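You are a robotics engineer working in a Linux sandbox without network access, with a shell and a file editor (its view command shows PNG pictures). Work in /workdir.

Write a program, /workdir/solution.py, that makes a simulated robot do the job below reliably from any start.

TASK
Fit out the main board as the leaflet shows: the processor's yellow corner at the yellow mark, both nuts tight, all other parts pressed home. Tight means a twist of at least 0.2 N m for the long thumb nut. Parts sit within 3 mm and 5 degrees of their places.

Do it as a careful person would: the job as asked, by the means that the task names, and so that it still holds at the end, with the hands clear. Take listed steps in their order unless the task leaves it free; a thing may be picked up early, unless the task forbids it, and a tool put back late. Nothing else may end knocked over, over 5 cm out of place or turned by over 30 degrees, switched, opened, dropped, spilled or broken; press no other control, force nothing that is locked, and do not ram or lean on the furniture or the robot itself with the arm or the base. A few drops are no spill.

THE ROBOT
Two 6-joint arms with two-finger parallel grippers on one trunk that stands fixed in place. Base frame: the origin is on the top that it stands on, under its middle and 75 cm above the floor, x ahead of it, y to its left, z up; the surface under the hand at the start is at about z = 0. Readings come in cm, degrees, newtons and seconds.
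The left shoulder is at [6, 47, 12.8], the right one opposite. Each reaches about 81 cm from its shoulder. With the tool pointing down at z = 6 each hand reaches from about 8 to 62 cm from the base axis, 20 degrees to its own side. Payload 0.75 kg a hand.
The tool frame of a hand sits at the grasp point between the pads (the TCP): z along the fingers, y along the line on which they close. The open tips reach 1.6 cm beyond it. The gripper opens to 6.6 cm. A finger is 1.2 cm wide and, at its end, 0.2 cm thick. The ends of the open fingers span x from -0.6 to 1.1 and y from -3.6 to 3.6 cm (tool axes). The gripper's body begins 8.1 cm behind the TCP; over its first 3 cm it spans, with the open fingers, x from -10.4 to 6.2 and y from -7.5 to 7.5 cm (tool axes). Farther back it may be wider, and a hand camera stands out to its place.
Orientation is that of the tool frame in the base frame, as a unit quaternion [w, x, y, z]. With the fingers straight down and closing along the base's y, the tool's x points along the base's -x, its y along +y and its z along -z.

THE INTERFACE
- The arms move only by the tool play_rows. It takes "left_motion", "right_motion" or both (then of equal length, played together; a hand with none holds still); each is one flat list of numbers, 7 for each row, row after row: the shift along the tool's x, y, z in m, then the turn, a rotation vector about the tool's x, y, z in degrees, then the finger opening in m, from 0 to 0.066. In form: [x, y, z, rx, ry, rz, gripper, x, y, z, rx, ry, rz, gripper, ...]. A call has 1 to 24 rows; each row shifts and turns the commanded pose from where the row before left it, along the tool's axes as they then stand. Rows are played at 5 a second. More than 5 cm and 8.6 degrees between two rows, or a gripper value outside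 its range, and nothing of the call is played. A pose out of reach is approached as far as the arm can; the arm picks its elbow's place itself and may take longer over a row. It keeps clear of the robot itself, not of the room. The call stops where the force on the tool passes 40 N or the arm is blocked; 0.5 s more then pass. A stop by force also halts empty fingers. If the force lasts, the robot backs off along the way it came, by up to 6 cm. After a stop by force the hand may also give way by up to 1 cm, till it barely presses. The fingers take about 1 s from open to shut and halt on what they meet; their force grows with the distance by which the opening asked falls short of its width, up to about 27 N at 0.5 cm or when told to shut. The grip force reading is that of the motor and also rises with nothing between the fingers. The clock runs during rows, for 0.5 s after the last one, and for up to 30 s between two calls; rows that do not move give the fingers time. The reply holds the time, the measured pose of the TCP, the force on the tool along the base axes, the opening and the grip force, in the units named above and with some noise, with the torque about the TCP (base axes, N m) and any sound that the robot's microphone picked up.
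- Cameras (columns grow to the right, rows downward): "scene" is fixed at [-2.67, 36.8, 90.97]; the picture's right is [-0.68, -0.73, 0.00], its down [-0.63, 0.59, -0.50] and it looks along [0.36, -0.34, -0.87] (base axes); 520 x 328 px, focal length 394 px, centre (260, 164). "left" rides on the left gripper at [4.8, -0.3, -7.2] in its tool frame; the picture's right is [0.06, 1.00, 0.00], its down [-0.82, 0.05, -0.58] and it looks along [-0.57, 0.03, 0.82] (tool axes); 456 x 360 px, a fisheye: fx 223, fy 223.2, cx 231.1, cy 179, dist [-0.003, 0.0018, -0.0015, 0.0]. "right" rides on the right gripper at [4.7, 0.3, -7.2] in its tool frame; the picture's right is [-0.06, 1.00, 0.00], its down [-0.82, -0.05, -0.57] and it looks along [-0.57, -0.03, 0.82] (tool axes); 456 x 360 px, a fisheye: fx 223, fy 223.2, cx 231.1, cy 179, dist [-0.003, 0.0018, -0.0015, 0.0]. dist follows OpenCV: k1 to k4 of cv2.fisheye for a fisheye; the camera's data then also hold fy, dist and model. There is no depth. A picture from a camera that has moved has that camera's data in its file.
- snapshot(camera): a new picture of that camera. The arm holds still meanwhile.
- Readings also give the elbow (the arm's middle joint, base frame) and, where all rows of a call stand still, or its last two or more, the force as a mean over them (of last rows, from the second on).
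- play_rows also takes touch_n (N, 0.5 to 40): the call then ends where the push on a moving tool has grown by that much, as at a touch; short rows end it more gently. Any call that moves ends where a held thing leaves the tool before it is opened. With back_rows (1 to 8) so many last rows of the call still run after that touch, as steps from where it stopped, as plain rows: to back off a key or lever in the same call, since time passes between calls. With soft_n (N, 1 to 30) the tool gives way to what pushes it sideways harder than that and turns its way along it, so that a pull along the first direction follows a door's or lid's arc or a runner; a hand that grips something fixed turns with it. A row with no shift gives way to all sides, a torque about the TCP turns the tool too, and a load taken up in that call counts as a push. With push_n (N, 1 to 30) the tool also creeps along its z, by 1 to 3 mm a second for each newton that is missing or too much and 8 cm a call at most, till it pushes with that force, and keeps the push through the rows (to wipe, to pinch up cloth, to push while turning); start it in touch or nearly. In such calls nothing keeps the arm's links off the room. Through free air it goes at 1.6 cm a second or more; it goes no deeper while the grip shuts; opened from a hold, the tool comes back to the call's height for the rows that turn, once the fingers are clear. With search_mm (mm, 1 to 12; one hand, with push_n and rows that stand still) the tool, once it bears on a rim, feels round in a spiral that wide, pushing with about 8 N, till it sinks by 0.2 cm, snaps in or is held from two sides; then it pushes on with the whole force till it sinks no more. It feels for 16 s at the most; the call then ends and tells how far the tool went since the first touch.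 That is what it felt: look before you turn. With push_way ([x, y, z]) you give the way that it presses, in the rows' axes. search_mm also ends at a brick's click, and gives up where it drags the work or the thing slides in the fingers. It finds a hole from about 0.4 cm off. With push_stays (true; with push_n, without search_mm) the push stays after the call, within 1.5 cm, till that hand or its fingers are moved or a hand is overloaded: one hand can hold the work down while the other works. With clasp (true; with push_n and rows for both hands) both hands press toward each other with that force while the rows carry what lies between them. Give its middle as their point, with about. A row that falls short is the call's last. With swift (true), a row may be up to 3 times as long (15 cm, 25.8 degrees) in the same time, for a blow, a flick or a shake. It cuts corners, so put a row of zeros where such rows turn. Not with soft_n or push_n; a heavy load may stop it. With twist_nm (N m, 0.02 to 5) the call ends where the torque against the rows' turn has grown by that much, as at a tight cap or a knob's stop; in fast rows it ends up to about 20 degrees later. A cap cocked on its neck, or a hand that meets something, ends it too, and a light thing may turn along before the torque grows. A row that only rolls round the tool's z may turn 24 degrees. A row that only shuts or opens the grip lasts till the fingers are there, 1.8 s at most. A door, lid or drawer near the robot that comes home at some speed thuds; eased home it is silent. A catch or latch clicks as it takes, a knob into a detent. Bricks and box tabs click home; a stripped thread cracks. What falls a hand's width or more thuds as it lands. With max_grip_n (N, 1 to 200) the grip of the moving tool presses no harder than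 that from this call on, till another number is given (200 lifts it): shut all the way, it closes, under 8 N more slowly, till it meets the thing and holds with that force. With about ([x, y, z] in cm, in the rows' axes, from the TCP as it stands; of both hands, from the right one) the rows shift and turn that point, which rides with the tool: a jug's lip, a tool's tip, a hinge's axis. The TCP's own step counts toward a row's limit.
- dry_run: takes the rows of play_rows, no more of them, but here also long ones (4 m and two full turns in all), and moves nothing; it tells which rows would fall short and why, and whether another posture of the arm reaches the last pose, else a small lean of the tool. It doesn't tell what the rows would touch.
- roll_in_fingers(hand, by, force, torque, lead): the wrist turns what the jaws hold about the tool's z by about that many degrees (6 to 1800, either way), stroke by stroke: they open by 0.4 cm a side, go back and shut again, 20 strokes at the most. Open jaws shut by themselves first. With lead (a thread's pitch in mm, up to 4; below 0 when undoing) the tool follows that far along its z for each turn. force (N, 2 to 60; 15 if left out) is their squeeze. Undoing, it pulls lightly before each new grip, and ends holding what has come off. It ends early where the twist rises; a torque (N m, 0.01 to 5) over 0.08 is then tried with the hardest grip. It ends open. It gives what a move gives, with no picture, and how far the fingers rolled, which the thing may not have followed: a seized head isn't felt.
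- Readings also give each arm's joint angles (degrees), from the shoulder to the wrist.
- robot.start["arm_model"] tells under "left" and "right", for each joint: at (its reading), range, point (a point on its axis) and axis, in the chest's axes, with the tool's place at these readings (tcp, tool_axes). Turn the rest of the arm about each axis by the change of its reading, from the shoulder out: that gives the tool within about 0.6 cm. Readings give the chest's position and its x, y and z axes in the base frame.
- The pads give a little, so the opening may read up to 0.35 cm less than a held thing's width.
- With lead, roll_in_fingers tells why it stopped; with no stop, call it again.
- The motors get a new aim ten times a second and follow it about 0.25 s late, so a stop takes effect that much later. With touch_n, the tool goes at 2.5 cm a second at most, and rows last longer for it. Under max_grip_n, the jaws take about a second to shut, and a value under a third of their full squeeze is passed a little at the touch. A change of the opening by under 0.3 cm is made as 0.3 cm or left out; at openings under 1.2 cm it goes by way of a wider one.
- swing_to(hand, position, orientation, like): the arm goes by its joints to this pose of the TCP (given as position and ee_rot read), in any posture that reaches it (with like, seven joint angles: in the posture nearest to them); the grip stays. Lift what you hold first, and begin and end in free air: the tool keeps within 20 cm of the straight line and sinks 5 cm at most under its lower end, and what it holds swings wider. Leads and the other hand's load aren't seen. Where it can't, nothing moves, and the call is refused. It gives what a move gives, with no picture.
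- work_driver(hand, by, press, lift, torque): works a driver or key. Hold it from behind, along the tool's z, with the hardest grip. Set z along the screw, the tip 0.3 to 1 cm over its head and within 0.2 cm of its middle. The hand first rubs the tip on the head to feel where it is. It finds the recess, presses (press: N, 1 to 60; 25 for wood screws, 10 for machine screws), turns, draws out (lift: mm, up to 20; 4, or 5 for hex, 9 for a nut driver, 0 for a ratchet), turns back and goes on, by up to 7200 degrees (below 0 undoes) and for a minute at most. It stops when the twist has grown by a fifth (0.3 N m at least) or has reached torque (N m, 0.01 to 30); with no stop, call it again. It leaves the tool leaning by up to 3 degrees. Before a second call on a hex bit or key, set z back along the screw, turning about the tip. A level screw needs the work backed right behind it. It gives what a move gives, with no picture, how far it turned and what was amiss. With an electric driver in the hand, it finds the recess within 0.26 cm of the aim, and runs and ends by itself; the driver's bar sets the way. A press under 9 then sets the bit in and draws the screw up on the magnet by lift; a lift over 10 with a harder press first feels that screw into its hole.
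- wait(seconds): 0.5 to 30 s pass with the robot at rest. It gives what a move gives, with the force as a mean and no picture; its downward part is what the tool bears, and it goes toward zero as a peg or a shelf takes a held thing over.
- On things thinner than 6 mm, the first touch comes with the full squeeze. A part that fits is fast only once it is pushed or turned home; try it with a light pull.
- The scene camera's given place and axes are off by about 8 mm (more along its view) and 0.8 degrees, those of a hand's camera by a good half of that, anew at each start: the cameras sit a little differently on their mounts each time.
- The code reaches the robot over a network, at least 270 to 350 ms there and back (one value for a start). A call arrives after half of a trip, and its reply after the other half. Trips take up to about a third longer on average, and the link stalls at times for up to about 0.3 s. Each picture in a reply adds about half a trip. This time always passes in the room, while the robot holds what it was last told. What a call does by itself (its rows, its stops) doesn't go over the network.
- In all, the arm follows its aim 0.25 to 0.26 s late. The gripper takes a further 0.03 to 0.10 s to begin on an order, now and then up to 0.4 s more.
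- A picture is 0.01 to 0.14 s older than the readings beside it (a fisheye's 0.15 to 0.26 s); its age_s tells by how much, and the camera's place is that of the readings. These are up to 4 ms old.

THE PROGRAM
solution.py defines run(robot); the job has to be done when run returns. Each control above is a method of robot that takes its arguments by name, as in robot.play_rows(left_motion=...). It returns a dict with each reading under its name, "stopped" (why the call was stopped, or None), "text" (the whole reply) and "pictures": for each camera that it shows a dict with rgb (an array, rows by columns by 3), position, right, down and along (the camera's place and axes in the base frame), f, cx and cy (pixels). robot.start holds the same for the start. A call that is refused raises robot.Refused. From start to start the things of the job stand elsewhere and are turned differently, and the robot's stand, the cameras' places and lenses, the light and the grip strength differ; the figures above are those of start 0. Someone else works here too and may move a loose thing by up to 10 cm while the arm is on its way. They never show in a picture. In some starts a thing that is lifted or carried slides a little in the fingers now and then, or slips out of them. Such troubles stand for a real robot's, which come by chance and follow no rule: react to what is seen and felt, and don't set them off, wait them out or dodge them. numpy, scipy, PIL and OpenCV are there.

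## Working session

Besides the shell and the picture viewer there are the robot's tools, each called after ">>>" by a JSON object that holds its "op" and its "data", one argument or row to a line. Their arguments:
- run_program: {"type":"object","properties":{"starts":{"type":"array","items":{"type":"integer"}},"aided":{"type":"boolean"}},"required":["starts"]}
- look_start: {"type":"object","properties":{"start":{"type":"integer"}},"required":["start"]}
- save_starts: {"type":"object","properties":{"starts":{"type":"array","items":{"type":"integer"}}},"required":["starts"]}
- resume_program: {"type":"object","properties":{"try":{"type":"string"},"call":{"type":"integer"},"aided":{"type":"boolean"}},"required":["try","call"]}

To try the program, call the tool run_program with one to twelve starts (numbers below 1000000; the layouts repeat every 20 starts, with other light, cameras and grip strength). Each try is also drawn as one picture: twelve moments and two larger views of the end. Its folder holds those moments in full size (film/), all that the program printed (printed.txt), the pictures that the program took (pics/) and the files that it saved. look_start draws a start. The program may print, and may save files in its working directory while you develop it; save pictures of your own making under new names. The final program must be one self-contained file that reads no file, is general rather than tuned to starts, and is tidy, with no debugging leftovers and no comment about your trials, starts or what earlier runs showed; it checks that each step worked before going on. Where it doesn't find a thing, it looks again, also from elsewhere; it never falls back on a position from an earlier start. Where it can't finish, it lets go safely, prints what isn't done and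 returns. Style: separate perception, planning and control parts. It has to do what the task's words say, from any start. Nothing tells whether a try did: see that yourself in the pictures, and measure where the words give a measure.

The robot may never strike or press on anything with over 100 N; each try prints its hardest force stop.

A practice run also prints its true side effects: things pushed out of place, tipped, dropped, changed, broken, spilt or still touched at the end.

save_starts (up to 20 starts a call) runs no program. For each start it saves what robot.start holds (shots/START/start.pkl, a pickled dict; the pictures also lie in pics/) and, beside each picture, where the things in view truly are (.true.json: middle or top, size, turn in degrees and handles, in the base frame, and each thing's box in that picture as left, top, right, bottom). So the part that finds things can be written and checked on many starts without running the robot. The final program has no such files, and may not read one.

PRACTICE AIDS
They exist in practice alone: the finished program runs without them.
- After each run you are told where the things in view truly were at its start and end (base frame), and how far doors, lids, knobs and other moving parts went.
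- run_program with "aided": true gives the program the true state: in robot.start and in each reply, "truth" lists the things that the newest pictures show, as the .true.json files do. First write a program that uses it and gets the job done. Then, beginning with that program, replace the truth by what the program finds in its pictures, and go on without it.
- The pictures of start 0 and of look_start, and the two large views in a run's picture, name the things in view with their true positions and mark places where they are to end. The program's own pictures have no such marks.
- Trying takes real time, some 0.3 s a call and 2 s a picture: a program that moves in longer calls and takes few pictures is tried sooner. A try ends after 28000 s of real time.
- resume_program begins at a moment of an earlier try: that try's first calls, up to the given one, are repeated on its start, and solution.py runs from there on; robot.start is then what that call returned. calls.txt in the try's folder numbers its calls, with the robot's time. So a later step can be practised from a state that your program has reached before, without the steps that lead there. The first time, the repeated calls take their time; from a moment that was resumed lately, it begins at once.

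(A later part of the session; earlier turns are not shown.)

```bash
cd /workdir; cat src/f_scene.py src/g_finding.py
```

```text
# ======================================================================================
# Perception: what stands where
# ======================================================================================

CELL, CORNER, CELLS = 0.1, np.array([-36.0, -56.0]), (740, 1120)


def cell_of(points):
    index = ((points[..., :2] - CORNER) / CELL + 0.5).astype(np.int32)
    return np.clip(index[..., 0], 0, CELLS[0] - 1), np.clip(index[..., 1], 0, CELLS[1] - 1)


def raise_heights(heights, solid, M):
    """Draws the top of a solid into a map of heights."""
    for piece in solid.pieces:
        corners, normals = apply(M, piece.corners), piece.normals @ M[:3, :3].T
        (i0, j0), (i1, j1) = cell_of(corners.min(0)), cell_of(corners.max(0))
        x, y = CORNER[0] + CELL * np.arange(i0, i1 + 1)[:, None], CORNER[1] + CELL * np.arange(j0, j1 + 1)
        top, bottom = np.full((len(x), len(y)), corners[:, 2].max()), np.full((len(x), len(y)), -1e3)
        for normal, offset in zip(normals, piece.offsets + normals @ M[:3, 3] + 0.01):
            z = (offset - normal[0] * x - normal[1] * y) / (normal[2] if abs(normal[2]) > 1e-5 else 1e-5)
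            top, bottom = (top, np.maximum(bottom, z)) if normal[2] < -1e-5 else (np.minimum(top, z), bottom)
        window = heights[i0:i1 + 1, j0:j1 + 1]
        window[:] = np.where(top >= bottom, np.maximum(window, top), window)
    return heights


class Tints:
    """Pixels as brightness and two hues, ready to be compared with colours."""

    def __init__(self, rgb):
        self.level, self.a, self.b = np.moveaxis(rgb @ OPPONENT.T.astype(np.float32), -1, 0)
        clipped = np.maximum(rgb.max(-1) - 225, 0)
        self.weight = (2.5 + 0.01 * self.level + 0.075 * np.hypot(self.a, self.b) + 0.1 * clipped) ** -2

    def unlike(self, colour, darkest=0.4):
        """Squared error of each pixel against a colour, in any light from darkest on and with some sheen."""
        level, a, b = np.moveaxis(np.asarray(colour, np.float32) @ OPPONENT.T.astype(np.float32), -1, 0)
        light = (level * self.level / 400 + (a * self.a + b * self.b) * self.weight) / (level ** 2 / 400 + (a * a + b * b) * self.weight)
        light = np.clip(light, darkest, 1.2)
        sheen = self.level - light * level
        return (sheen / np.where(sheen > 0, 22, 10)) ** 2 + ((self.a - light * a) ** 2 + (self.b - light * b) ** 2) * self.weight


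@dataclass(eq=False)
class Part:
    """What is known of a part.

    pose: None while it is missing. place: where to look for it. views: those taken since it last moved.
    hints: poses that it may well have. ghosts: places where it seemed to be, and the fingers met nothing.
    sure: its pose is beyond doubt. fast: it has been snapped or screwed home. misses: how often it has missed its seat.
    step: the step that it has done."""
    kind: Kind
    pose: np.ndarray = None
    place: np.ndarray = None
    views: list = field(default_factory=list)
    hints: dict = field(default_factory=dict)
    ghosts: list = field(default_factory=list)
    sure: bool = False
    fast: bool = False
    misses: int = 0
    step: str = None

    def middle(self):
        return apply(self.pose, self.kind.middle())

    def doubt(self):
        """Notes that the part may have moved."""
        self.place, self.views, self.sure = self.middle(), [], False

    def lose(self):
        self.doubt()
        self.place[2], self.hints["last"], self.pose = min(self.place[2], BOARD_TOP), self.pose, None


class Scene:
    """The parts, and the heights of everything else that a hand could meet."""

    def __init__(self):
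        self.parts = [Part(kind) for _, kind, _ in STEPS]
        self.floor = raise_heights(np.zeros(CELLS, np.float32), KIT, np.eye(4))
        self.open_ground = cv2.dilate((self.floor[::5, ::5] > 0).astype(np.uint8), np.ones((21, 21))) > 0
        self.blanket = 7.0
        self.clutter = self.clutter_heights()

    def bodies(self, without=None):
        return [(part.kind.solid, part.pose) for part in self.parts if part.pose is not None and part is not without]

    def clutter_heights(self):
        """Wherever a wide patch of ground is not known to be open, something is taken to stand: steep in front, sheer at its sides."""
        closed = cv2.morphologyEx((~self.open_ground).astype(np.uint8), cv2.MORPH_OPEN, np.ones((19, 19)))
        inward = cv2.distanceTransform(np.repeat(closed, 8, axis=1), cv2.DIST_L2, 5)[:, 4::8] * 5 * CELL
        return cv2.resize(np.minimum(1.8 * inward, 26), CELLS[::-1])

    def map_ground(self, views, base):
        """Marks as open the ground where the views show bare table; the robot's base stands at the given pose."""
        x, y = (CORNER[k] + CELL * np.arange(2, CELLS[k], 5) for k in (0, 1))
        ground = np.dstack(np.meshgrid(x, y, [0.0], indexing="ij"))
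        votes = np.zeros(ground.shape[:2])
        for view in views:
            pixels = view.project(ground)
            near = np.linalg.norm(ground - view.pose[:3, 3], axis=-1) < 2.6 * view.pose[2, 3]
            bare = view.shows(pixels) & near & (Tints(view.sample(pixels)).unlike(TABLE, 0.55) < 9)
            votes += cv2.morphologyEx(bare.astype(np.uint8), cv2.MORPH_OPEN, np.ones((3, 3)))
        mat = cv2.dilate((self.floor[2::5, 2::5] > 0).astype(np.uint8), np.ones((5, 5))) > 0
        patches = cv2.connectedComponents(((votes > 0) | mat).astype(np.uint8), connectivity=4)[1]
        self.open_ground = patches == patches[mat][0]
        self.blanket, self.clutter = 0.0, raise_heights(self.clutter_heights(), STANDS, base)

    def heights(self, without=None):
        heights = self.floor.copy()
        for solid, M in self.bodies(without):
            raise_heights(heights, solid, M)
        return heights
# ======================================================================================
# Perception: finding the parts
# ======================================================================================

SQUARE_TURNS = Rotation.create_group("O").as_matrix()


def sphere_points(count):
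    z = 1 - (2 * np.arange(count) + 1) / count
    a = np.arange(count) * np.pi * (3 - np.sqrt(5))
    return np.c_[np.sqrt(1 - z * z) * np.cos(a), np.sqrt(1 - z * z) * np.sin(a), z]


def facing(direction):
    """Two unit vectors across a direction."""
    right = unit(np.cross(direction, X if abs(direction[2]) > 0.9 else Z))
    return right, np.cross(direction, right)


def square(centre, axes, half, count):
    ticks = np.linspace(-half, half, count)
    return centre + ticks[:, None, None] * axes[0] + ticks[None, :, None] * axes[1]


class Looks:
    """How a kind of part looks from all sides: points of its skin about its middle, their colours, and the area."""

    WAYS = sphere_points(160)

    def __init__(self, kind):
        solid, middle = kind.solid, kind.middle()
        self.palette = np.unique([piece.colour for piece in solid.pieces], axis=0)
        self.radius = np.linalg.norm(solid.corners - middle, axis=1).max()
        points, colours, areas = [], [], []
        for way in self.WAYS:
            eye = middle + 30 * way
            rays = unit(square(middle, facing(way), self.radius, 56).reshape(-1, 3) - eye)
            hits = cast([(solid, np.eye(4))], eye, rays)
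            on = np.flatnonzero(hits.body == 0)
            areas.append(len(on) * (2 * self.radius / 55) ** 2)
            on = on[(np.arange(110) * 0.618034 % 1 * len(on)).astype(int)]
            points.append(eye + rays[on] * hits.depth[on, None] - middle)
            colours.append(np.abs(hits.colour[on, None] - self.palette).sum(2).argmin(1))
        self.points, self.colours, self.areas = np.array(points, np.float32), np.array(colours), np.array(areas)
        self.outline = np.vstack([solid.corners, solid.points[::max(1, len(solid.points) // 60)]]) - middle


looks_of = functools.cache(Looks)


def all_rests(kind):
    return (np.array(kind.rests)[:, None] @ kind.symmetries()).reshape(-1, 4, 4)[:, :3, :3]


def evidence(view, points, colours, bodies, slack):
    """For a grid of points: how much each colour explains the picture better than what is known to lie behind, from -1 to 1.

    Also tells which points are in sight, counting those up to slack behind a known body."""
    eye, pixels = view.pose[:3, 3], view.project(points)
    tints, (n, m) = Tints(view.sample(pixels)), points.shape[:2]
    hits = cast(bodies, eye, unit(points - eye).reshape(-1, 3))
    behind = np.pad(hits.colour.reshape(n, m, 3).astype(np.float32), ((1, 1), (1, 1), (0, 0)), "edge")
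    usual = [tints.unlike(behind[i:i + n, j:j + m]) for i, j in ((1, 1), (0, 0), (0, 2), (2, 0), (2, 2))]
    printed = np.where((behind[1:-1, 1:-1] == LAMINATE).all(-1), tints.unlike(WHITE, 0.45), 99)
    usual = np.minimum(np.min(usual + [printed], axis=0), 10)
    seen = view.shows(pixels) & (hits.depth.reshape(n, m) > np.linalg.norm(points - eye, axis=-1) - slack)
    errors = [np.minimum(tints.unlike(colour, 0.28), tints.unlike(np.minimum(1.15 * np.array(colour) + 55, 250), 0.85) + 1.5)
              for colour in colours]
    return (usual - np.minimum(errors, 11)) / 10 * seen, seen


class Chart:
    """Where, seen from above, the telltale colours of some kinds stand out in a set of views."""

    STEP = 4

    def __init__(self, scene, views, kinds):
        x, y = (CORNER[k] + CELL * np.arange(CELLS[k]) for k in (0, 1))
        inner = np.s_[np.searchsorted(x, -31):np.searchsorted(x, 25):self.STEP, np.searchsorted(y, -45):np.searchsorted(y, 45):self.STEP]
        ground = cv2.morphologyEx(scene.floor, cv2.MORPH_OPEN, np.ones((31, 31)))
        self.points = np.dstack([*np.meshgrid(x[inner[0]], y[inner[1]], indexing="ij"), ground[inner] + 0.9])
        bodies, total, weight = [(KIT, np.eye(4))] + scene.bodies() + GROUND, 0, 0.3
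        for view in views:
            maps, seen = evidence(view, self.points, [kind.tell for kind in kinds], bodies, 0.5)
            offset = view.pose[:3, 3] - self.points
            near = 400 * offset[..., 2] ** 2 / np.linalg.norm(offset, axis=-1) ** 4 * seen
            total, weight = total + np.maximum(maps, -0.3) * near, weight + near
        clear = cv2.dilate(scene.clutter[inner], np.ones((7, 7))) < 0.5
        self.layers = dict(zip(kinds, (total / weight * clear).astype(np.float32)))

    def places(self, kind, bodies, count):
        """The likeliest places for a kind, leaving out what the bodies account for."""
        layer, radius = self.layers[kind].copy(), looks_of(kind).radius
        for solid, M in bodies:
            gap = solid.clearance(apply(inv(M), self.points.reshape(-1, 3))).reshape(layer.shape)
            layer[gap < 0.7] = 0
        size = np.sqrt(looks_of(kind).areas.mean()) / (self.STEP * CELL)
        score = cv2.GaussianBlur(layer, (0, 0), 0.35 * size) - 0.6 * np.maximum(cv2.GaussianBlur(layer, (0, 0), size), 0)
        while count and score.max() > 0:
            place, count = self.points[np.unravel_index(score.argmax(), score.shape)], count - 1
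            score[np.linalg.norm(self.points - place, axis=-1) < 0.6 + 0.7 * radius] = -1
            yield place


def best_views(views, place, count):
    """The nearest views of a place, from different sides as far as may be."""
    left = [view for view in views if view.shows(view.project(place + np.vstack([np.eye(3), -np.eye(3)]))).sum() > 3]
    chosen = []

    def worth(view):
        offset = view.pose[:3, 3] - place
        apart = min([np.linalg.norm(unit(offset) - unit(other.pose[:3, 3] - place)) for other in chosen] + [0.6])
        return (0.4 + apart) / np.linalg.norm(offset) ** 1.5

    while left and len(chosen) < count:
        chosen.append(left.pop(int(np.argmax([worth(view) for view in left]))))
    return chosen


class Patches:
    """The evidence for a kind's colours round one place in several views, for scoring many poses at once."""

    SIZE = 72

    def __init__(self, kind, place, views, bodies):
        self.looks, self.place, self.patches = looks_of(kind), place, []
        self.half = 1.4 * self.looks.radius + 1.0
        for view in views:
            eye = view.pose[:3, 3]
            axes = facing(unit(place - eye))
            maps, seen = evidence(view, square(place, axes, self.half, self.SIZE), self.looks.palette, bodies, self.looks.radius)
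            self.patches.append((eye, np.c_[axes[0], axes[1], unit(place - eye)], maps.astype(np.float32), seen))
        self.weights = unit([1 / np.linalg.norm(place - eye) for eye, *_ in self.patches]) ** 2

    def score(self, R, middles):
        """The area that the pictures bear out, for arrays of rotations and middles; and the area in sight."""
        looks, found, shown = self.looks, 0, 0
        for weight, (eye, axes, maps, seen) in zip(self.weights, self.patches):
            way = (np.einsum("ni,nij->nj", eye - middles, R) @ looks.WAYS.T).argmax(1)
            local = looks.points[way] @ (np.swapaxes(R, 1, 2) @ axes).astype(np.float32) + ((middles - eye) @ axes)[:, None]
            scale = np.linalg.norm(self.place - eye) * (self.SIZE - 1) / (2 * self.half) / local[..., 2]
            i, j = (np.clip(local[..., k] * scale + self.SIZE / 2, 0, self.SIZE - 1).astype(np.int32) for k in (0, 1))
            found = found + weight * looks.areas[way] * maps[looks.colours[way], i, j].mean(1)
            shown = shown + weight * looks.areas[way] * seen[i, j].mean(1)
        return found, shown


def distinct(kind, R, order, count, degrees):
    """The first few of the ordered rotations that differ from each other, however the part is turned about."""
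    chosen, free = [], np.ones(len(R), bool)
    while free[order].any() and len(chosen) < count:
        chosen.append(order[free[order].argmax()])
        for S in kind.symmetries():
            free &= np.einsum("nij,ij->n", R, R[chosen[-1]] @ S[:3, :3]) < 1 + 2 * np.cos(np.radians(degrees))
    return chosen


def rough_poses(kind, patches, heights, rng):
    """A few different poses near the patches' place that explain the colours best."""
    looks = patches.looks

    def judge(R, middles, settle):
        outline = looks.outline @ np.swapaxes(R, 1, 2) + middles[:, None]
        afloat = (outline[..., 2] - heights[cell_of(outline)]).min(1)
        middles[:, 2] -= afloat * settle
        afloat = afloat * (1 - settle)
        return patches.score(R, middles)[0] - looks.areas.mean() * np.maximum(0.15 * (afloat - 0.1), -0.5 * (afloat + 0.1)).clip(0)

    count = 2400
    upright = np.vstack([SQUARE_TURNS[rng.integers(0, 24, count // 4)], rng.choice(all_rests(kind), 3 * count // 4)])
    R = about(2, rng.uniform(0, 2 * np.pi, count)) @ upright
    R[::2] = Rotation.from_rotvec(rng.normal(0, 0.3, (count // 2, 3))).as_matrix() @ R[::2]
    middles = patches.place + rng.normal(0, 0.12 * looks.radius + 0.1, (count, 3))
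    scores = judge(R, middles, np.ones(count))
    for keep, size in ((24, 1.0), (24, 0.8), (16, 0.6), (16, 0.45), (10, 0.35), (10, 0.25), (6, 0.18), (6, 0.12)):
        chosen, tries = distinct(kind, R, np.argsort(-scores), keep, 25), 700 // keep
        R, middles = np.repeat(R[chosen], tries, 0), np.repeat(middles[chosen], tries, 0)
        change = rng.normal(0, size, (len(R), 6)) * (rng.random((len(R), 6)) < 0.6) * (np.arange(len(R)) % tries > 0)[:, None]
        R = Rotation.from_rotvec(0.2 * change[:, 3:]).as_matrix() @ R
        middles = middles + (0.1 * looks.radius + 0.1) * change[:, :3]
        scores = judge(R, middles, (np.arange(len(R)) % 2).astype(float))
    chosen = [k for k in distinct(kind, R, np.argsort(-scores), 6, 25) if scores[k] > 0.7 * scores.max() > 0]
    return [pose(R[k], middles[k] - R[k] @ kind.middle()) for k in chosen]


@dataclass
class Sighting:
    """A pose that a part may have, and how well colours and edges bear it out, each up to 1."""
    kind: Kind
    pose: np.ndarray
    colour: float
    edges: float
    resting: bool = False

    def merit(self):
        return self.edges + 0.7 * min(self.colour, 0.6) + 0.3 * self.colour + 0.05 * self.resting

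    def trust(self):
        """Like merit, but for telling the part from other things of its colour."""
        return self.edges + min(self.colour, 0.25)

    def sure(self):
        return self.trust() > 0.72 and self.colour > 0.1


def settled(kind, M, heights):
    """The nearest pose in which the part rests on the level ground under it, and the information that resting gives."""
    up, ups = M[2, :3], all_rests(kind)[:, 2]
    free = [Z]
    if kind.rolls():
        ups[:, :2] = np.linalg.norm(ups[:, :2], axis=1, keepdims=True) * unit(up[:2])
        free += [unit(M[:3, 2] * [1, 1, 0])] if abs(up[2]) < 0.9 else []
    R, middle = between(M[:3, :3] @ ups[(ups @ up).argmax()], Z) @ M[:3, :3], apply(M, kind.middle())
    outline = looks_of(kind).outline @ R.T + middle
    middle[2] += np.median(heights[cell_of(outline)]) - outline[:, 2].min()
    information = spread([0.3, 0.3, 0.03], 0.7)
    information[3:, 3:] *= np.eye(3) - 0.995 * np.transpose(free) @ free
    return pose(R, middle - R @ kind.middle()), information


def refine(kind, M, views, bodies, patches=None, reaches=(5, 4, 3, 2, 2), information=None):
    """Fits a part's pose to its edges and judges the result."""
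    fit = fit_pose(views, kind.solid, M, bodies, spread(0.3, 8) if information is None else information, reaches)
    middle = apply(fit.pose, kind.middle())
    found, shown = (patches or Patches(kind, middle, views, bodies)).score(fit.pose[None, :3, :3], middle[None])
    return Sighting(kind, fit.pose, found[0] / (shown[0] + 0.1 * looks_of(kind).areas.mean()), fit.support, information is not None)


def best_of(kind, poses, views, bodies, heights, patches=None):
    """The best sighting that some rough poses lead to, left free or made to rest."""
    found = [Sighting(kind, M, 0, 0) for M in poses]
    for keep, reaches in ((3, (5, 4, 3, 2, 2)), (1, (4, 3, 2, 2))):
        starts = [start for s in found for start in ((s.pose, None), settled(kind, s.pose, heights))]
        found = [refine(kind, M, views, bodies, patches, reaches, W) for M, W in starts]
        for sighting in found:
            outline = apply(sighting.pose, looks_of(kind).outline + kind.middle())
            gaps = outline[:, 2] - heights[cell_of(outline)]
            sighting.edges *= 0.5 if np.quantile(gaps, 0.1) < -0.3 else 0.8 if gaps.min() > 0.6 else 1
        found = sorted(found, key=Sighting.merit)[-keep:]
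    return found[0] if found else None


def sight(kind, place, views, bodies, heights, rng):
    """The best sighting of a kind of part near a place, or None."""
    views = best_views(views, place, 5)
    if not views:
        return None
    patches = Patches(kind, place, views, bodies)
    packed = [shift(p) @ pose(turn(Z, a)) for p in kind.packed if np.linalg.norm(p + kind.middle() - place) < 0.1
              for a in range(0, 360 // min(kind.turns, 4), 90 if kind is PROCESSOR else 180)]
    return best_of(kind, packed or rough_poses(kind, patches, heights, rng), views, bodies, heights, patches)


def overlaps(sighting, bodies):
    inner = 0.8 * (sighting.kind.solid.points - sighting.kind.middle()) + sighting.kind.middle()
    return any((solid.clearance(apply(inv(M) @ sighting.pose, inner)) < 0).mean() > 0.15 for solid, M in bodies)


def sightings(scene, part, chart, views, rng):
    """Sightings of a part: at its hints, at the places made for it, and where the chart shows its colour."""
    kind, known = part.kind, scene.bodies()
    bodies, heights = [(KIT, np.eye(4))] + known + GROUND, cv2.erode(scene.heights(), np.ones((3, 3)))
    for M in part.hints.values():
        near = best_views(views, apply(M, kind.middle()), 5)
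        yield best_of(kind, [M], near, bodies, heights) if near else None
    for place in itertools.chain([p + kind.middle() for p in kind.packed], chart.places(kind, known, 5)):
        yield sight(kind, place, views, bodies, heights, rng)


def find_parts(scene, parts, views, rng):
    """Places those of the parts that the views show; big ones first, as they hide others."""
    missing = sorted(parts, key=lambda part: -looks_of(part.kind).areas.mean())
    chart = Chart(scene, views, list({part.kind: None for part in missing}))
    for part in missing:
        best = None
        for found in filter(None, sightings(scene, part, chart, views, rng)):
            found.edges *= 0.75 ** sum(np.linalg.norm(ghost - apply(found.pose, part.kind.middle())) < 0.7 for ghost in part.ghosts)
            if not overlaps(found, scene.bodies()) and (best is None or found.trust() > best.trust()):
                best = found
            if best and best.sure() and best.trust() > 0.88:
                break
        if best and best.trust() > 0.55 and best.colour > 0.05:
            part.pose, part.views, part.sure = best.pose, best_views(views, apply(best.pose, part.kind.middle()), 4), best.sure()
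            part.place = part.middle()
```

```bash
cd /workdir; cat dev/ph.py; cat src/h_tracking.py
```

```text
from h import *
class Canvas:
    """The part of a view round one place, to be compared with drawings of a part in front of the known bodies."""
    def __init__(self, view, place, half, bodies, blur=1.1):
        self.eye = view.pose[:3, 3]
        distance = np.linalg.norm(place - self.eye)
        pixel = distance / view.lens.f[0]
        self.count = int(np.clip(2.4 * half / pixel, 32, 80))
        step = 2 * half / (self.count - 1)
        points = square(place, facing(unit(place - self.eye)), half, self.count)
        pixels = view.project(points)
        self.rays, self.step = unit(points - self.eye).reshape(-1, 3), step
        self.free = view.shows(pixels).ravel()
        soft = cv2.GaussianBlur(view.rgb.astype(np.float32), (0, 0), max(0.3, 0.6 * step / pixel))
        self.seen = view.sample(pixels, soft).reshape(-1, 3)[self.free] @ TONES.T
        self.blur = np.hypot(blur * pixel / step, 0.6)
        self.behind = cast(bodies, self.eye, self.rays)
        self.ramps = np.indices((self.count,) * 2).reshape(2, -1).T / self.count - 0.5
        self.area = step ** 2
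    def soften(self, layers, sigma):
        n = self.count
        return cv2.GaussianBlur(layers.reshape(n, n, -1).astype(np.float32), (0, 0), sigma).reshape(n * n, -1)
    def misfits(self, solid=None, M=None):
        behind = self.behind
        hits = cast([(solid, M)] if solid else [], self.eye, self.rays)
        own = (hits.body == 0) & (hits.depth < behind.depth + 0.4)
        colour, normal = np.where(own[:, None], hits.colour, behind.colour), np.where(own[:, None], hits.normal, behind.normal)
        base = colour * (0.7 + 0.3 * normal[:, 2:3]) @ TONES.T
        tone = colour @ TONES.T
        shade = np.hstack([self.soften(own, s / self.step) for s in (0.2, 0.55)]) * ~own[:, None]
        columns, spreads = [tone * (~own * k)[:, None] for k in (*self.ramps.T, *shade.T, normal[:, 2] - 1)], [0.3, 0.3, 0.8, 0.8, 0.3]
        key = colour @ [1, 256, 65536] * np.where(own, -1, 1)
        for k in np.unique(key):
            on = key == k
            if on.sum() < 6: continue
            columns += [tone * on[:, None], on[:, None] * TONES.sum(1)]; spreads += [0.3, 25]
            if k < 0:
                columns += [tone * (on * n)[:, None] for n in (normal - normal[on].mean(0)).T]; spreads += [0.35] * 3
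        A = self.soften(np.stack(columns + [base], 2).reshape(len(own), -1), self.blur).reshape(len(own), 3, -1)[self.free]
        r, A = self.seen - A[..., -1], A[..., :-1]
        prior = ((np.abs(A).sum(1) > 1e-2 * np.abs(A).max((0, 1))).sum(0) * PRIOR + 1) / np.array(spreads) ** 2
        w = np.ones(len(r))
        for _ in range(3):
            Aw = (A * w[:, None, None]).reshape(-1, A.shape[2])
            x = np.linalg.solve(Aw.T @ A.reshape(-1, A.shape[2]) + np.diag(prior), Aw.T @ r.ravel())
            e = ((r - A @ x) ** 2).sum(1); w = 1 / (1 + e / 4)
        self.pred = (self.seen - (r - A @ x)) @ np.linalg.inv(TONES).T
        self.map = 4 * np.log1p(e / 4); self.own = own; self.cost = prior @ x ** 2
        return (4 * np.log1p(e / 4).sum() + prior @ x ** 2) * self.area
PRIOR=0.3
TONES = OPPONENT / np.array([[9.0], [6], [7]])
def rivals(kind, M):
    body = max(kind.solid.pieces, key=lambda p: np.ptp(p.corners, axis=0).prod())
    size = np.ptp(body.corners, axis=0)
    R = SQUARE_TURNS[(np.abs(np.abs(SQUARE_TURNS) @ size - size) < 0.25).all(1)]
    order = np.argsort(-np.trace(R, axis1=1, axis2=2))
    return [M @ pose(R[k], body.centre - R[k] @ body.centre) for k in distinct(kind, R, order, 8, 25)[1:]]

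def feats(kind,M,vs,B):
    c=apply(M,kind.middle()); out=[]; w=[]
    for v in vs:
        C=Canvas(v,c,looks_of(kind).radius+0.8,B)
        if C.free.sum()<50: continue
        e=C.misfits(); em,ec=C.map,C.cost; m=C.misfits(kind.solid,M); own=C.own[C.free]; near=(C.soften(C.own,0.25/C.step)[:,0]>0.05)[C.free]; n=own.sum()
        if n<10: continue
        out.append([(e-m)/C.area/n,(C.map[near].sum()+C.cost)/near.sum(),C.map[near&~own].mean() if (near&~own).any() else 0,1-(C.map[near].sum()+C.cost)/(em[near].sum()+ec)]); w.append(n*C.area/np.linalg.norm(c-C.eye)**2)
    return np.average(out,0,w) if out else np.zeros(4)
# ======================================================================================
# Perception: keeping track of a part, on the table and in the hand
# ======================================================================================


def surroundings(scene, part):
    return [(KIT, np.eye(4))] + scene.bodies(part) + GROUND


ROLLS = np.arange(0, 90, 3)


def roll_misfits(view, M, bodies):
    """How badly the picture matches the beeper's square foot, for each of some turns about its round body's axis."""
    count, eye, foot = 64, view.pose[:3, 3], apply(M, 0.4 * Z)
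    points = square(foot, facing(unit(foot - eye)), 1.3, count)
    pixels, rays = view.project(points), unit(points - eye).reshape(-1, 3)
    free = view.shows(pixels).ravel()
    seen, ramps = view.sample(pixels).reshape(-1, 3)[free], np.indices((count, count)).reshape(2, -1).T / count
    behind = np.c_[np.ones(len(rays)), ramps, shaded(cast(bodies, eye, rays))[:, 0] / 200]
    misfits = np.zeros(len(ROLLS))
    for k, roll in enumerate(ROLLS if free.sum() > 400 else []):
        hits = cast([(BEEPER.solid, M @ pose(turn(Z, roll)))], eye, rays)
        own = (hits.body == 0)[:, None]
        layers = np.c_[own, hits.normal, ~own * behind].reshape(count, count, -1)
        layers = cv2.GaussianBlur(layers, (0, 0), np.linalg.norm(foot - eye) / view.lens.f[0] / 0.04)
        layers = np.dstack([layers, *np.gradient(layers[..., 0]), cv2.Laplacian(layers[..., 0].copy(), -1)]).reshape(len(rays), -1)[free]
        misfits[k] = np.log(np.mean((seen - layers @ np.linalg.lstsq(layers, seen, rcond=1e-5)[0]) ** 2) + 4)
    return misfits - misfits.min()


def confirm(scene, part, view):
    """Refines a resting part's pose with one more view; tells whether the view shows it where it was."""
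    kind, bodies, heights = part.kind, surroundings(scene, part), cv2.erode(scene.heights(part), np.ones((3, 3)))
    alone = refine(kind, part.pose, [view], bodies, reaches=(6, 4, 3, 2), information=spread(0.1, 2.5))
    if alone.trust() < 0.55 or alone.colour < 0.05:
        return False
    views = best_views(part.views, part.middle(), 3) + [view]
    found = best_of(kind, [alone.pose], views, bodies, heights)
    part.pose, part.views, part.sure = found.pose, views, found.sure()
    square_up(scene, part)
    return True


def square_up(scene, part):
    """Settles how a resting beeper is turned about its axis."""
    if part.kind is BEEPER and part.views:
        misfits = sum(roll_misfits(view, part.pose, surroundings(scene, part)) for view in part.views)
        part.pose = part.pose @ pose(turn(Z, (ROLLS[misfits.argmin()] + 45) % 90 - 45))


class Hold:
    """A part in a hand, and how well its pose between the fingers is known."""

    PADS = TIP - 0.5 * Z
    FRESH = np.linalg.inv(spread([0.07, 0.03, 0.07], [1.0, 2.5, 1.0]))
    SLIPPED = np.linalg.inv(spread([0.35, 0.04, 0.35], [1.5, 12, 1.5]))

    def __init__(self, side, part, planned, tool):
        """The pads square the part up as they close; what else the tool is off by stays."""
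        off = difference(inv(part.pose @ planned.poses[0] @ shift(self.PADS)) @ tool @ shift(self.PADS), np.eye(4))
        kept = shift(self.PADS) @ nudge(np.eye(4), off * [1, 0, 1, 0, 1, 0]) @ shift(-self.PADS)
        self.side, self.part, self.misses = side, part, 0
        self.grasp = Grasps(planned.poses @ kept, planned.widths, planned.costs)
        self.covariance, self.misfits = self.FRESH, 0.2 * (1 - np.cos(np.radians(4 * ROLLS)))

    def weigh_rolls(self, misfits):
        """Adds to what speaks against each turn of a beeper about its axis, and takes the best turn as the true one."""
        self.misfits = self.misfits + misfits * (misfits.max() > 0.25)
        best = self.misfits.argmin()
        self.misfits = np.roll(self.misfits, -best)
        self.grasp.poses = pose(turn(Z, 45 - (ROLLS[best] + 45) % 90)) @ self.grasp.poses

    def miss(self):
        """Notes that the part did not go into its socket."""
        self.misses, self.part.misses = self.misses + 1, self.part.misses + 1
        if self.part.kind is BEEPER:
            self.weigh_rolls(1.0 * (np.minimum(ROLLS, 90 - ROLLS) < 18))

    def carried(self, tool):
        return tool @ inv(self.grasp.poses[0])

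    def tool_for(self, site):
        return site @ self.grasp.poses[0]

    def update(self, scene, view, tool):
        """Takes in a view from the holding hand; tells whether it shows the part."""
        kind, M, bodies = self.part.kind, self.carried(tool), surroundings(scene, self.part)
        R, lever = tool[:3, :3], M[:3, 3] - apply(tool, self.PADS)
        spin = np.block([[R, np.cross(lever, R.T).T * -1], [np.zeros((3, 3)), R]])

        def best_fit(starts, covariance, reaches):
            information = np.linalg.inv(spin @ covariance @ spin.T)
            return max((fit_pose([view], kind.solid, nudge(M, spin @ start), bodies, information, reaches) for start in starts),
                       key=lambda fit: fit.support)

        prior = self.covariance + 0.3 * self.FRESH
        fit = best_fit([np.zeros(6)], prior, (5, 4, 3, 2, 2))
        if fit.support < 0.8:
            starts = [np.r_[x, 0, z, 0, a, 0] for x, z in ((0, 0), (0, 0.5), (0.4, 0.2), (-0.4, 0.2), (0, -0.4), (0, -0.9)) for a in (-0.25, 0, 0.25)]
            slipped = best_fit(starts, self.SLIPPED, (8, 6, 4, 3, 2, 2, 2))
            if slipped.support > max(fit.support + 0.12, 0.5):
                fit, prior = slipped, self.SLIPPED
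        self.fit = fit
        if fit.support < 0.3:
            return False
        sight = np.r_[unit(self.PADS - CAMERA_PLACE), 0, 0, 0]
        unmodelled = np.linalg.inv(spread(0.015, 0.8)) + np.outer(sight, sight) * 0.1 ** 2
        H = spin.T @ fit.information @ spin
        H, change = np.linalg.solve(np.eye(6) + H @ unmodelled, H), np.linalg.solve(spin, difference(fit.pose, M))
        self.covariance = np.linalg.inv(np.linalg.inv(prior) + H)
        self.change = self.covariance @ H @ change
        self.part.pose = nudge(M, spin @ self.covariance @ H @ change)
        self.grasp.poses = (inv(self.part.pose) @ tool)[None]
        if kind is BEEPER:
            self.weigh_rolls(roll_misfits(view, self.part.pose, bodies))
            self.part.pose = self.carried(tool)
        return True
```

```bash
cd /workdir; cat src/d_camera.py src/q_worker.py
```

```text
# ======================================================================================
# Perception: pictures, and fitting models to their edges
# ======================================================================================

OPPONENT = np.array([[0.33, 0.34, 0.33], [1.0, -1.0, 0.0], [0.5, 0.5, -1.0]])


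class Lens:
    """A fisheye lens."""

    def __init__(self, picture):
        self.f = np.array([picture["f"], picture["fy"]])
        self.c = np.array([picture["cx"], picture["cy"]])
        self.k = np.r_[np.array(picture["dist"])[::-1], 1.0]
        self.height, self.width = picture["rgb"].shape[:2]
        pixels = np.dstack(np.meshgrid(np.arange(self.width), np.arange(self.height)))
        self.grid = self.rays(pixels)
        self.usable = np.linalg.norm(pixels - self.c, axis=-1) < 0.49 * self.width

    def project(self, points):
        r = np.hypot(points[..., 0], points[..., 1]) + 1e-12
        theta = np.arctan2(r, points[..., 2])
        return points[..., :2] * (theta * np.polyval(self.k, theta ** 2) / r)[..., None] * self.f + self.c

    def rays(self, pixels):
        xy = (np.asarray(pixels, float) - self.c) / self.f
        d = np.linalg.norm(xy, axis=-1) + 1e-12
        theta = d
        for _ in range(3):
            theta = d / np.polyval(self.k, theta ** 2)
        return np.concatenate([xy * (np.sin(theta) / d)[..., None], np.cos(theta)[..., None]], -1)


@dataclass
class View:
    """A picture with its lens, the camera's pose and the pixels that show the room rather than the hand."""
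    rgb: np.ndarray
    lens: Lens
    pose: np.ndarray
    free: np.ndarray
    located: bool = False
    gain: np.ndarray = field(default_factory=lambda: np.ones(3, np.float32))

    def project(self, points):
        return self.lens.project((np.asarray(points) - self.pose[:3, 3]) @ self.pose[:3, :3])

    def rays(self, pixels):
        return self.lens.rays(pixels) @ self.pose[:3, :3].T

    def shows(self, pixels):
        u, v = np.moveaxis(np.round(pixels).astype(int), -1, 0)
        inside = (u >= 0) & (u < self.lens.width) & (v >= 0) & (v < self.lens.height)
        return inside & self.free[v * inside, u * inside]

    def sample(self, pixels, image=None):
        pixels = pixels.astype(np.float32)
        image = self.rgb if image is None else image
        return self.gain * cv2.remap(image, pixels[..., 0], pixels[..., 1], cv2.INTER_LINEAR, borderMode=cv2.BORDER_REPLICATE)


def shaded(hits):
    """The colour to expect where rays hit: faces that look up are the brightest."""
    return hits.colour * (0.5 + 0.5 * hits.normal[:, 2:3])


@dataclass
class Edges:
    """Visible edge points of a solid in one view: their indices, the change of colour to expect across them, which are on its outline."""
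    index: np.ndarray
    contrast: np.ndarray
    outer: np.ndarray


def edge_frames(view, solid, M, index):
    """World points, their pixels and the edges' unit normals in the picture."""
    points = apply(M, solid.points[index])
    pixels = view.project(points)
    along = unit(view.project(points + 0.01 * solid.tangents[index] @ M[:3, :3].T) - pixels)
    return points, pixels, along[:, ::-1] * [-1, 1]


def visible_edges(view, solid, M, others):
    eye = view.pose[:3, 3]
    sight = unit(apply(inv(M), eye) - solid.points)
    facing = (np.einsum("nfk,nk->nf", solid.flanks, sight) > 0).sum(1)
    across = np.abs((solid.tangents * sight).sum(1)) < 0.95
    index = np.flatnonzero(np.where(solid.smooth, facing == 1, facing > 0) & across)
    index = index[view.shows(view.project(apply(M, solid.points[index])))]
    points, pixels, normals = edge_frames(view, solid, M, index)
    hits = cast([(solid, M)] + others, eye, view.rays(np.vstack([pixels - 0.7 * normals, pixels + 0.7 * normals])))
    n, distance = len(index), np.linalg.norm(points - eye, axis=1)
    depth, own = hits.depth.reshape(2, n), hits.body.reshape(2, n) == 0
    slack = np.where(solid.smooth[index], 0.05, 0.025) * distance
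    seen = (own & (np.abs(depth - distance) < slack)).any(0) & (depth > distance - slack).all(0)
    colours = shaded(hits) @ OPPONENT.T
    contrast = colours[n:] - colours[:n]
    seen &= np.linalg.norm(contrast, axis=1) > 10
    return Edges(index[seen], contrast[seen], ~own.all(0)[seen])


def measure_edges(view, solid, M, edges, reach):
    """Looks up to reach pixels across each edge point for the expected change of colour.

    Returns the points, how their offsets change with their world positions, the offsets found and their weights."""
    points, pixels, normals = edge_frames(view, solid, M, edges.index)
    if not len(points):
        return points, points, np.zeros(0), np.zeros(0)
    steps = np.arange(-reach - 1.5, reach + 1.51, 0.5)
    lines = pixels[:, None] + steps[:, None] * normals[:, None]
    along = normals[:, None, ::-1] * [-1, 1]
    strip = sum(view.sample(lines + s * along) for s in (-1, 0, 1)) / 3
    level = np.einsum("nsc,nc->ns", strip, unit(edges.contrast) @ OPPONENT)
    rise = level[:, 3:] + level[:, 2:-1] - level[:, 1:-2] - level[:, :-3]
    rise = (rise[:, 1:] + rise[:, :-1]) / 4
    free = view.shows(lines)
    before, middle, after = rise[:, :-2], rise[:, 1:-1], rise[:, 2:]
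    expected = np.linalg.norm(edges.contrast, axis=1)
    strength = np.minimum(middle / (0.4 * expected[:, None] + 4), 1 + middle / 1e3)
    peaks = np.where((middle >= before) & (middle > after) & free[:, :-6] & free[:, 6:], strength, 0)
    best = (peaks * np.exp(-0.7 * (steps[3:-3] / reach) ** 2)).argmax(1)
    rows = np.arange(len(best))
    a, b, c = before[rows, best], middle[rows, best], after[rows, best]
    offsets = steps[3:-3][best] + 0.25 * np.clip((a - c) / np.minimum(a - 2 * b + c, -1e-6), -1, 1)
    weights = np.where(peaks[rows, best] > 0.2, peaks[rows, best], 0) * np.minimum(b / 25, 1)
    gradient = np.stack([((view.project(points + 0.01 * e) - pixels) * normals).sum(1) / 0.01 for e in (X, Y, Z)], 1)
    return points, gradient, offsets, weights


def robust_step(J, offsets, weights, scale, information, error):
    """Gauss-Newton step that mostly ignores offsets beyond scale, drawn toward error by the given information.

    Returns the step and the information that the offsets hold."""
    step = np.zeros(J.shape[1])
    for s in (3 * scale, 2 * scale, scale, scale):
        w = weights / (1 + ((offsets - J @ step) / s) ** 2) ** 2 / max(scale, 0.7) ** 2
        H = J.T @ (J * w[:, None])
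        step = np.linalg.solve(H + information, J.T @ (w * offsets) + information @ error)
    return step, H


def spread(cm, degrees):
    """Information matrix of a pose that is known to so many cm and degrees."""
    return np.diag(1 / np.r_[np.broadcast_to(cm, 3), np.radians(np.broadcast_to(degrees, 3))] ** 2)


@dataclass
class Fit:
    """A fitted pose, its information matrix and the share of the model's edge points that the pictures bear out."""
    pose: np.ndarray
    information: np.ndarray
    support: float
    count: int


def fit_pose(views, solid, M, others, information, reaches=(6, 4, 3, 2, 2), prior=None):
    """Refines the pose M of a solid, which stands among the other bodies, from its edges in the views."""
    outline = solid is not KIT
    prior = M if prior is None else prior
    drawn, H, support, count = None, np.zeros((6, 6)), 0.0, 0
    for reach in reaches:
        if drawn is None or angle(inv(drawn) @ M) > 3 or np.linalg.norm(drawn[:3, 3] - M[:3, 3]) > 0.3:
            drawn, edges = M, [visible_edges(view, solid, M, others) for view in views]
        found = [measure_edges(view, solid, M, e, reach) for view, e in zip(views, edges)]
        points, gradient, offsets, weights = (np.concatenate(column) for column in zip(*found))
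        J = np.hstack([gradient, np.cross(points - M[:3, 3], gradient)])
        step, H = robust_step(J, offsets, weights, 0.35 * reach, information, difference(prior, M))
        M, count = nudge(M, step), len(offsets)
        outer = np.concatenate([e.outer for e in edges])
        say = np.where(outer, 1, min(1, 0.5 * (outer.sum() + 1) / ((~outer).sum() + 1))) if outline else np.ones(count)
        support = say @ (np.minimum((2 + 2 * outline) * weights, 1) * (np.abs(offsets - J @ step) < 1)) / max(say.sum(), 10)
    return Fit(M, H, support, count)
# ======================================================================================
# Control: looking and moving
# ======================================================================================

SURVEY = {"left": [(0, 4), (0, 2), (13, 4), (13, 18), (12, 31), (-2, 32), (-2, 19), (-18, 31), (-19, 17), (-19, 3)],
          "right": [(0, -5), (0, -4), (13, -12), (12, -29), (1, -32), (0, -19), (-13, -25), (-19, -7)]}


class Body:
    """Both arms with their cameras. One arm works at a time, while the other waits at its own side."""

    def __init__(self, robot):
        start = robot.start
        chains = {side: Chain(start["arm_model"][side], np.array(start["chest position"])) for side in SIDES}
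        self.robot, self.eyes, self.scene = robot, Eyes(start, chains), Scene()
        self.arms = {side: Arm(robot, side, chains[side]) for side in SIDES}
        self.rests = {side: chains[side].inverse(pose(turn(Z, -s * 30) @ DOWN, (30, s * 33, 24))) for side, s in zip(SIDES, (1, -1))}
        self.rng = np.random.default_rng(0)
        self.hold = None

    def tool(self, side):
        return self.eyes.tool(side, self.arms[side].q)

    def picture(self, side):
        return self.robot.snapshot(camera=side)["pictures"][side]

    def look(self, side):
        if self.hold:
            self.hold.part.pose = self.hold.carried(self.tool(self.hold.side))
        return self.eyes.develop(side, self.picture(side), self.arms[side].width, self.scene.bodies() + [self.hand(other(side))])

    def hand(self, side):
        return Solid(HAND_BODY + finger_pieces(self.arms[side].width), 100), self.tool(side)

    def holds(self, side):
        return self.hold is not None and self.hold.side == side

    def room(self):
        return Room(self.scene, self.hold and self.hold.part)

    def swing(self, side, goal):
        arm, load = self.arms[side], None
        if self.holds(side):
            load = self.hold.carried(np.eye(4))
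            load = apply(load, looks_of(self.hold.part.kind).outline + self.hold.part.kind.middle())
        if not arm.follow(route(self.eyes, self.room(), side, arm.q, goal, max(arm.opening, arm.width), load)):
            raise Trouble("the arm was stopped on its way")

    def park(self, side):
        if np.abs(self.arms[side].q - self.rests[side]).max() > 0.1:
            self.swing(side, self.rests[side])

    def travel(self, side, goal):
        """Takes one arm to a posture, after the other has made way."""
        self.park(other(side))
        self.swing(side, goal)

    def glide(self, side, M, pace=1.5):
        """Moves the tool straight to a pose."""
        now = self.tool(side)
        count = 1 + int(max(np.linalg.norm(M[:3, 3] - now[:3, 3]) / 0.7, angle(inv(now) @ M) / 4))
        path = self.eyes.posture(side, np.array([blend(now, M, s) for s in np.linspace(0, 1, count + 1)[1:]]))
        if not np.isfinite(path).all():
            raise Trouble("the place is out of reach")
        if not self.arms[side].follow(path, pace):
            raise Trouble("the hand was stopped")
        if np.linalg.norm(self.tool(side)[:3, 3] - M[:3, 3]) > 1.5:
            self.arms[side].relax()
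            raise Trouble("the hand was held up")

    def trim(self, side, grip, goal, joints=(3, 4)):
        """Takes up the last error of a frame, in which the tool has the pose grip, with the wrist and perhaps the elbow.

        The wrist alone corrects only sideways; the shoulder's friction makes it too coarse for such steps."""
        arm, joints = self.arms[side], list(joints)
        weights = np.array([1, 1, 2 in joints, 2, 2, 2])
        errors = weights * [difference(goal, M @ inv(grip)) for M in self.eyes.tool(side, arm.q + 1e-3 * np.eye(7, 6)[joints + [6]])]
        step = np.linalg.lstsq((errors[-1] - errors[:-1]).T / 1e-3, errors[-1], rcond=None)[0]
        if not arm.follow([arm.q + step @ np.eye(6)[joints]], 0.3):
            raise Trouble("the hand was stopped")

    def steer(self, side, postures, point, places):
        """The postures with the wrist turned so that a point of the tool is over the given places."""
        def ground(q):
            return (self.eyes.tool(side, q) @ [*point, 1])[..., :2]

        slopes = (ground(postures[0] + 1e-3 * np.eye(6)[3:5]) - ground(postures[0])) / 1e-3
        return postures + (places - ground(postures)) @ np.linalg.solve(slopes, np.eye(6)[3:5])

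    def approach(self, side, M, stops, way=Z):
        """Moves in on a pose by steps that end so far before it, each taking up the error that the last one left."""
        for k, distance in enumerate(stops):
            left = (self.tool(side)[:3, 3] - M[:3, 3]) @ way
            if left > distance + 0.08:
                self.glide(side, shift(distance * way) @ M, 1.0 if k == 0 else 0.4)

    def rise(self, side, height):
        """Lifts the tool straight up, as far as the arm reaches."""
        M, chain = self.tool(side), self.arms[side].chain
        while height > 1 and chain.margin(self.eyes.posture(side, shift(height * Z) @ M)) < -0.5:
            height -= 0.5
        self.glide(side, shift(height * Z) @ M, 0.8)

    def find_kit(self):
        for side in SIDES:
            self.eyes.see_fingers(side, self.robot.start["pictures"][side], self.arms[side].width)
            self.arms[side].relax()
        self.arms["right"].follow([self.rests["right"]])
        arm = self.arms["left"]
        for x, y in ((34, 8), (30, 18), (30, -2), (38, 0), (26, 8)):
            arm.follow([arm.chain.inverse(pose(turn(Y, 15) @ DOWN, (x, y, 19)))])
            picture = self.picture("left")
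            if self.eyes.find_stand("left", picture, arm.width):
                self.eyes.develop("left", picture, arm.width, [])
                return
        raise Trouble("the board is not to be seen")

    def survey(self):
        """Views of the whole work place. Each picture is developed anew once all of them have taught the calibration."""
        room, taken = self.room(), []
        for side in SIDES:
            ways = []
            for x, y in SURVEY[side]:
                target, arm = np.array([x, y, 2.0]), self.arms[side]
                goal = viewpoint(self.eyes, room, side, arm.q, target, 21, ways[-2:], self.rng, 1.6, 9)
                if goal is not None:
                    self.travel(side, goal)
                    picture = self.picture(side)
                    view = self.eyes.develop(side, picture, arm.width, self.scene.bodies())
                    ways.append(unit(view.pose[:3, 3] - target))
                    taken.append((side, picture, arm.width, self.scene.bodies(), not view.located))
        return [self.eyes.develop(*shot) for shot in taken]

    def close_views(self, place, count, distance):
        """Views of a place from different sides, taken by the nearer hand as far as it can."""
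        views, room = [], self.room()
        sides = SIDES if apply(inv(self.eyes.calibration.base()), place)[1] > 0 else SIDES[::-1]
        for _ in range(count):
            ways = [unit(view.pose[:3, 3] - place) for view in views]
            for side in sides:
                goal = viewpoint(self.eyes, room, side, self.arms[side].q, place, distance, ways, self.rng)
                if goal is not None:
                    self.arms[side].opening = WIDEST
                    self.travel(side, goal)
                    views.append(self.look(side))
                    break
        return views

    def locate(self, part):
        """Makes sure of where a part is: looks round its last known place, and failing that everywhere."""
        views = list(part.views)
        for attempt in range(4):
            if part.sure or (part.pose is not None and attempt > 1):
                return
            if part.place is None or (attempt == 2 and part.pose is None):
                views = self.survey()
            else:
                views += self.close_views(part.place, 2, 19 if part.pose is None else 13)
            if part.pose is not None:
                part.lose()
            find_parts(self.scene, [part], views, self.rng)
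        if part.pose is None:
            raise Trouble("the part is not to be found")
```

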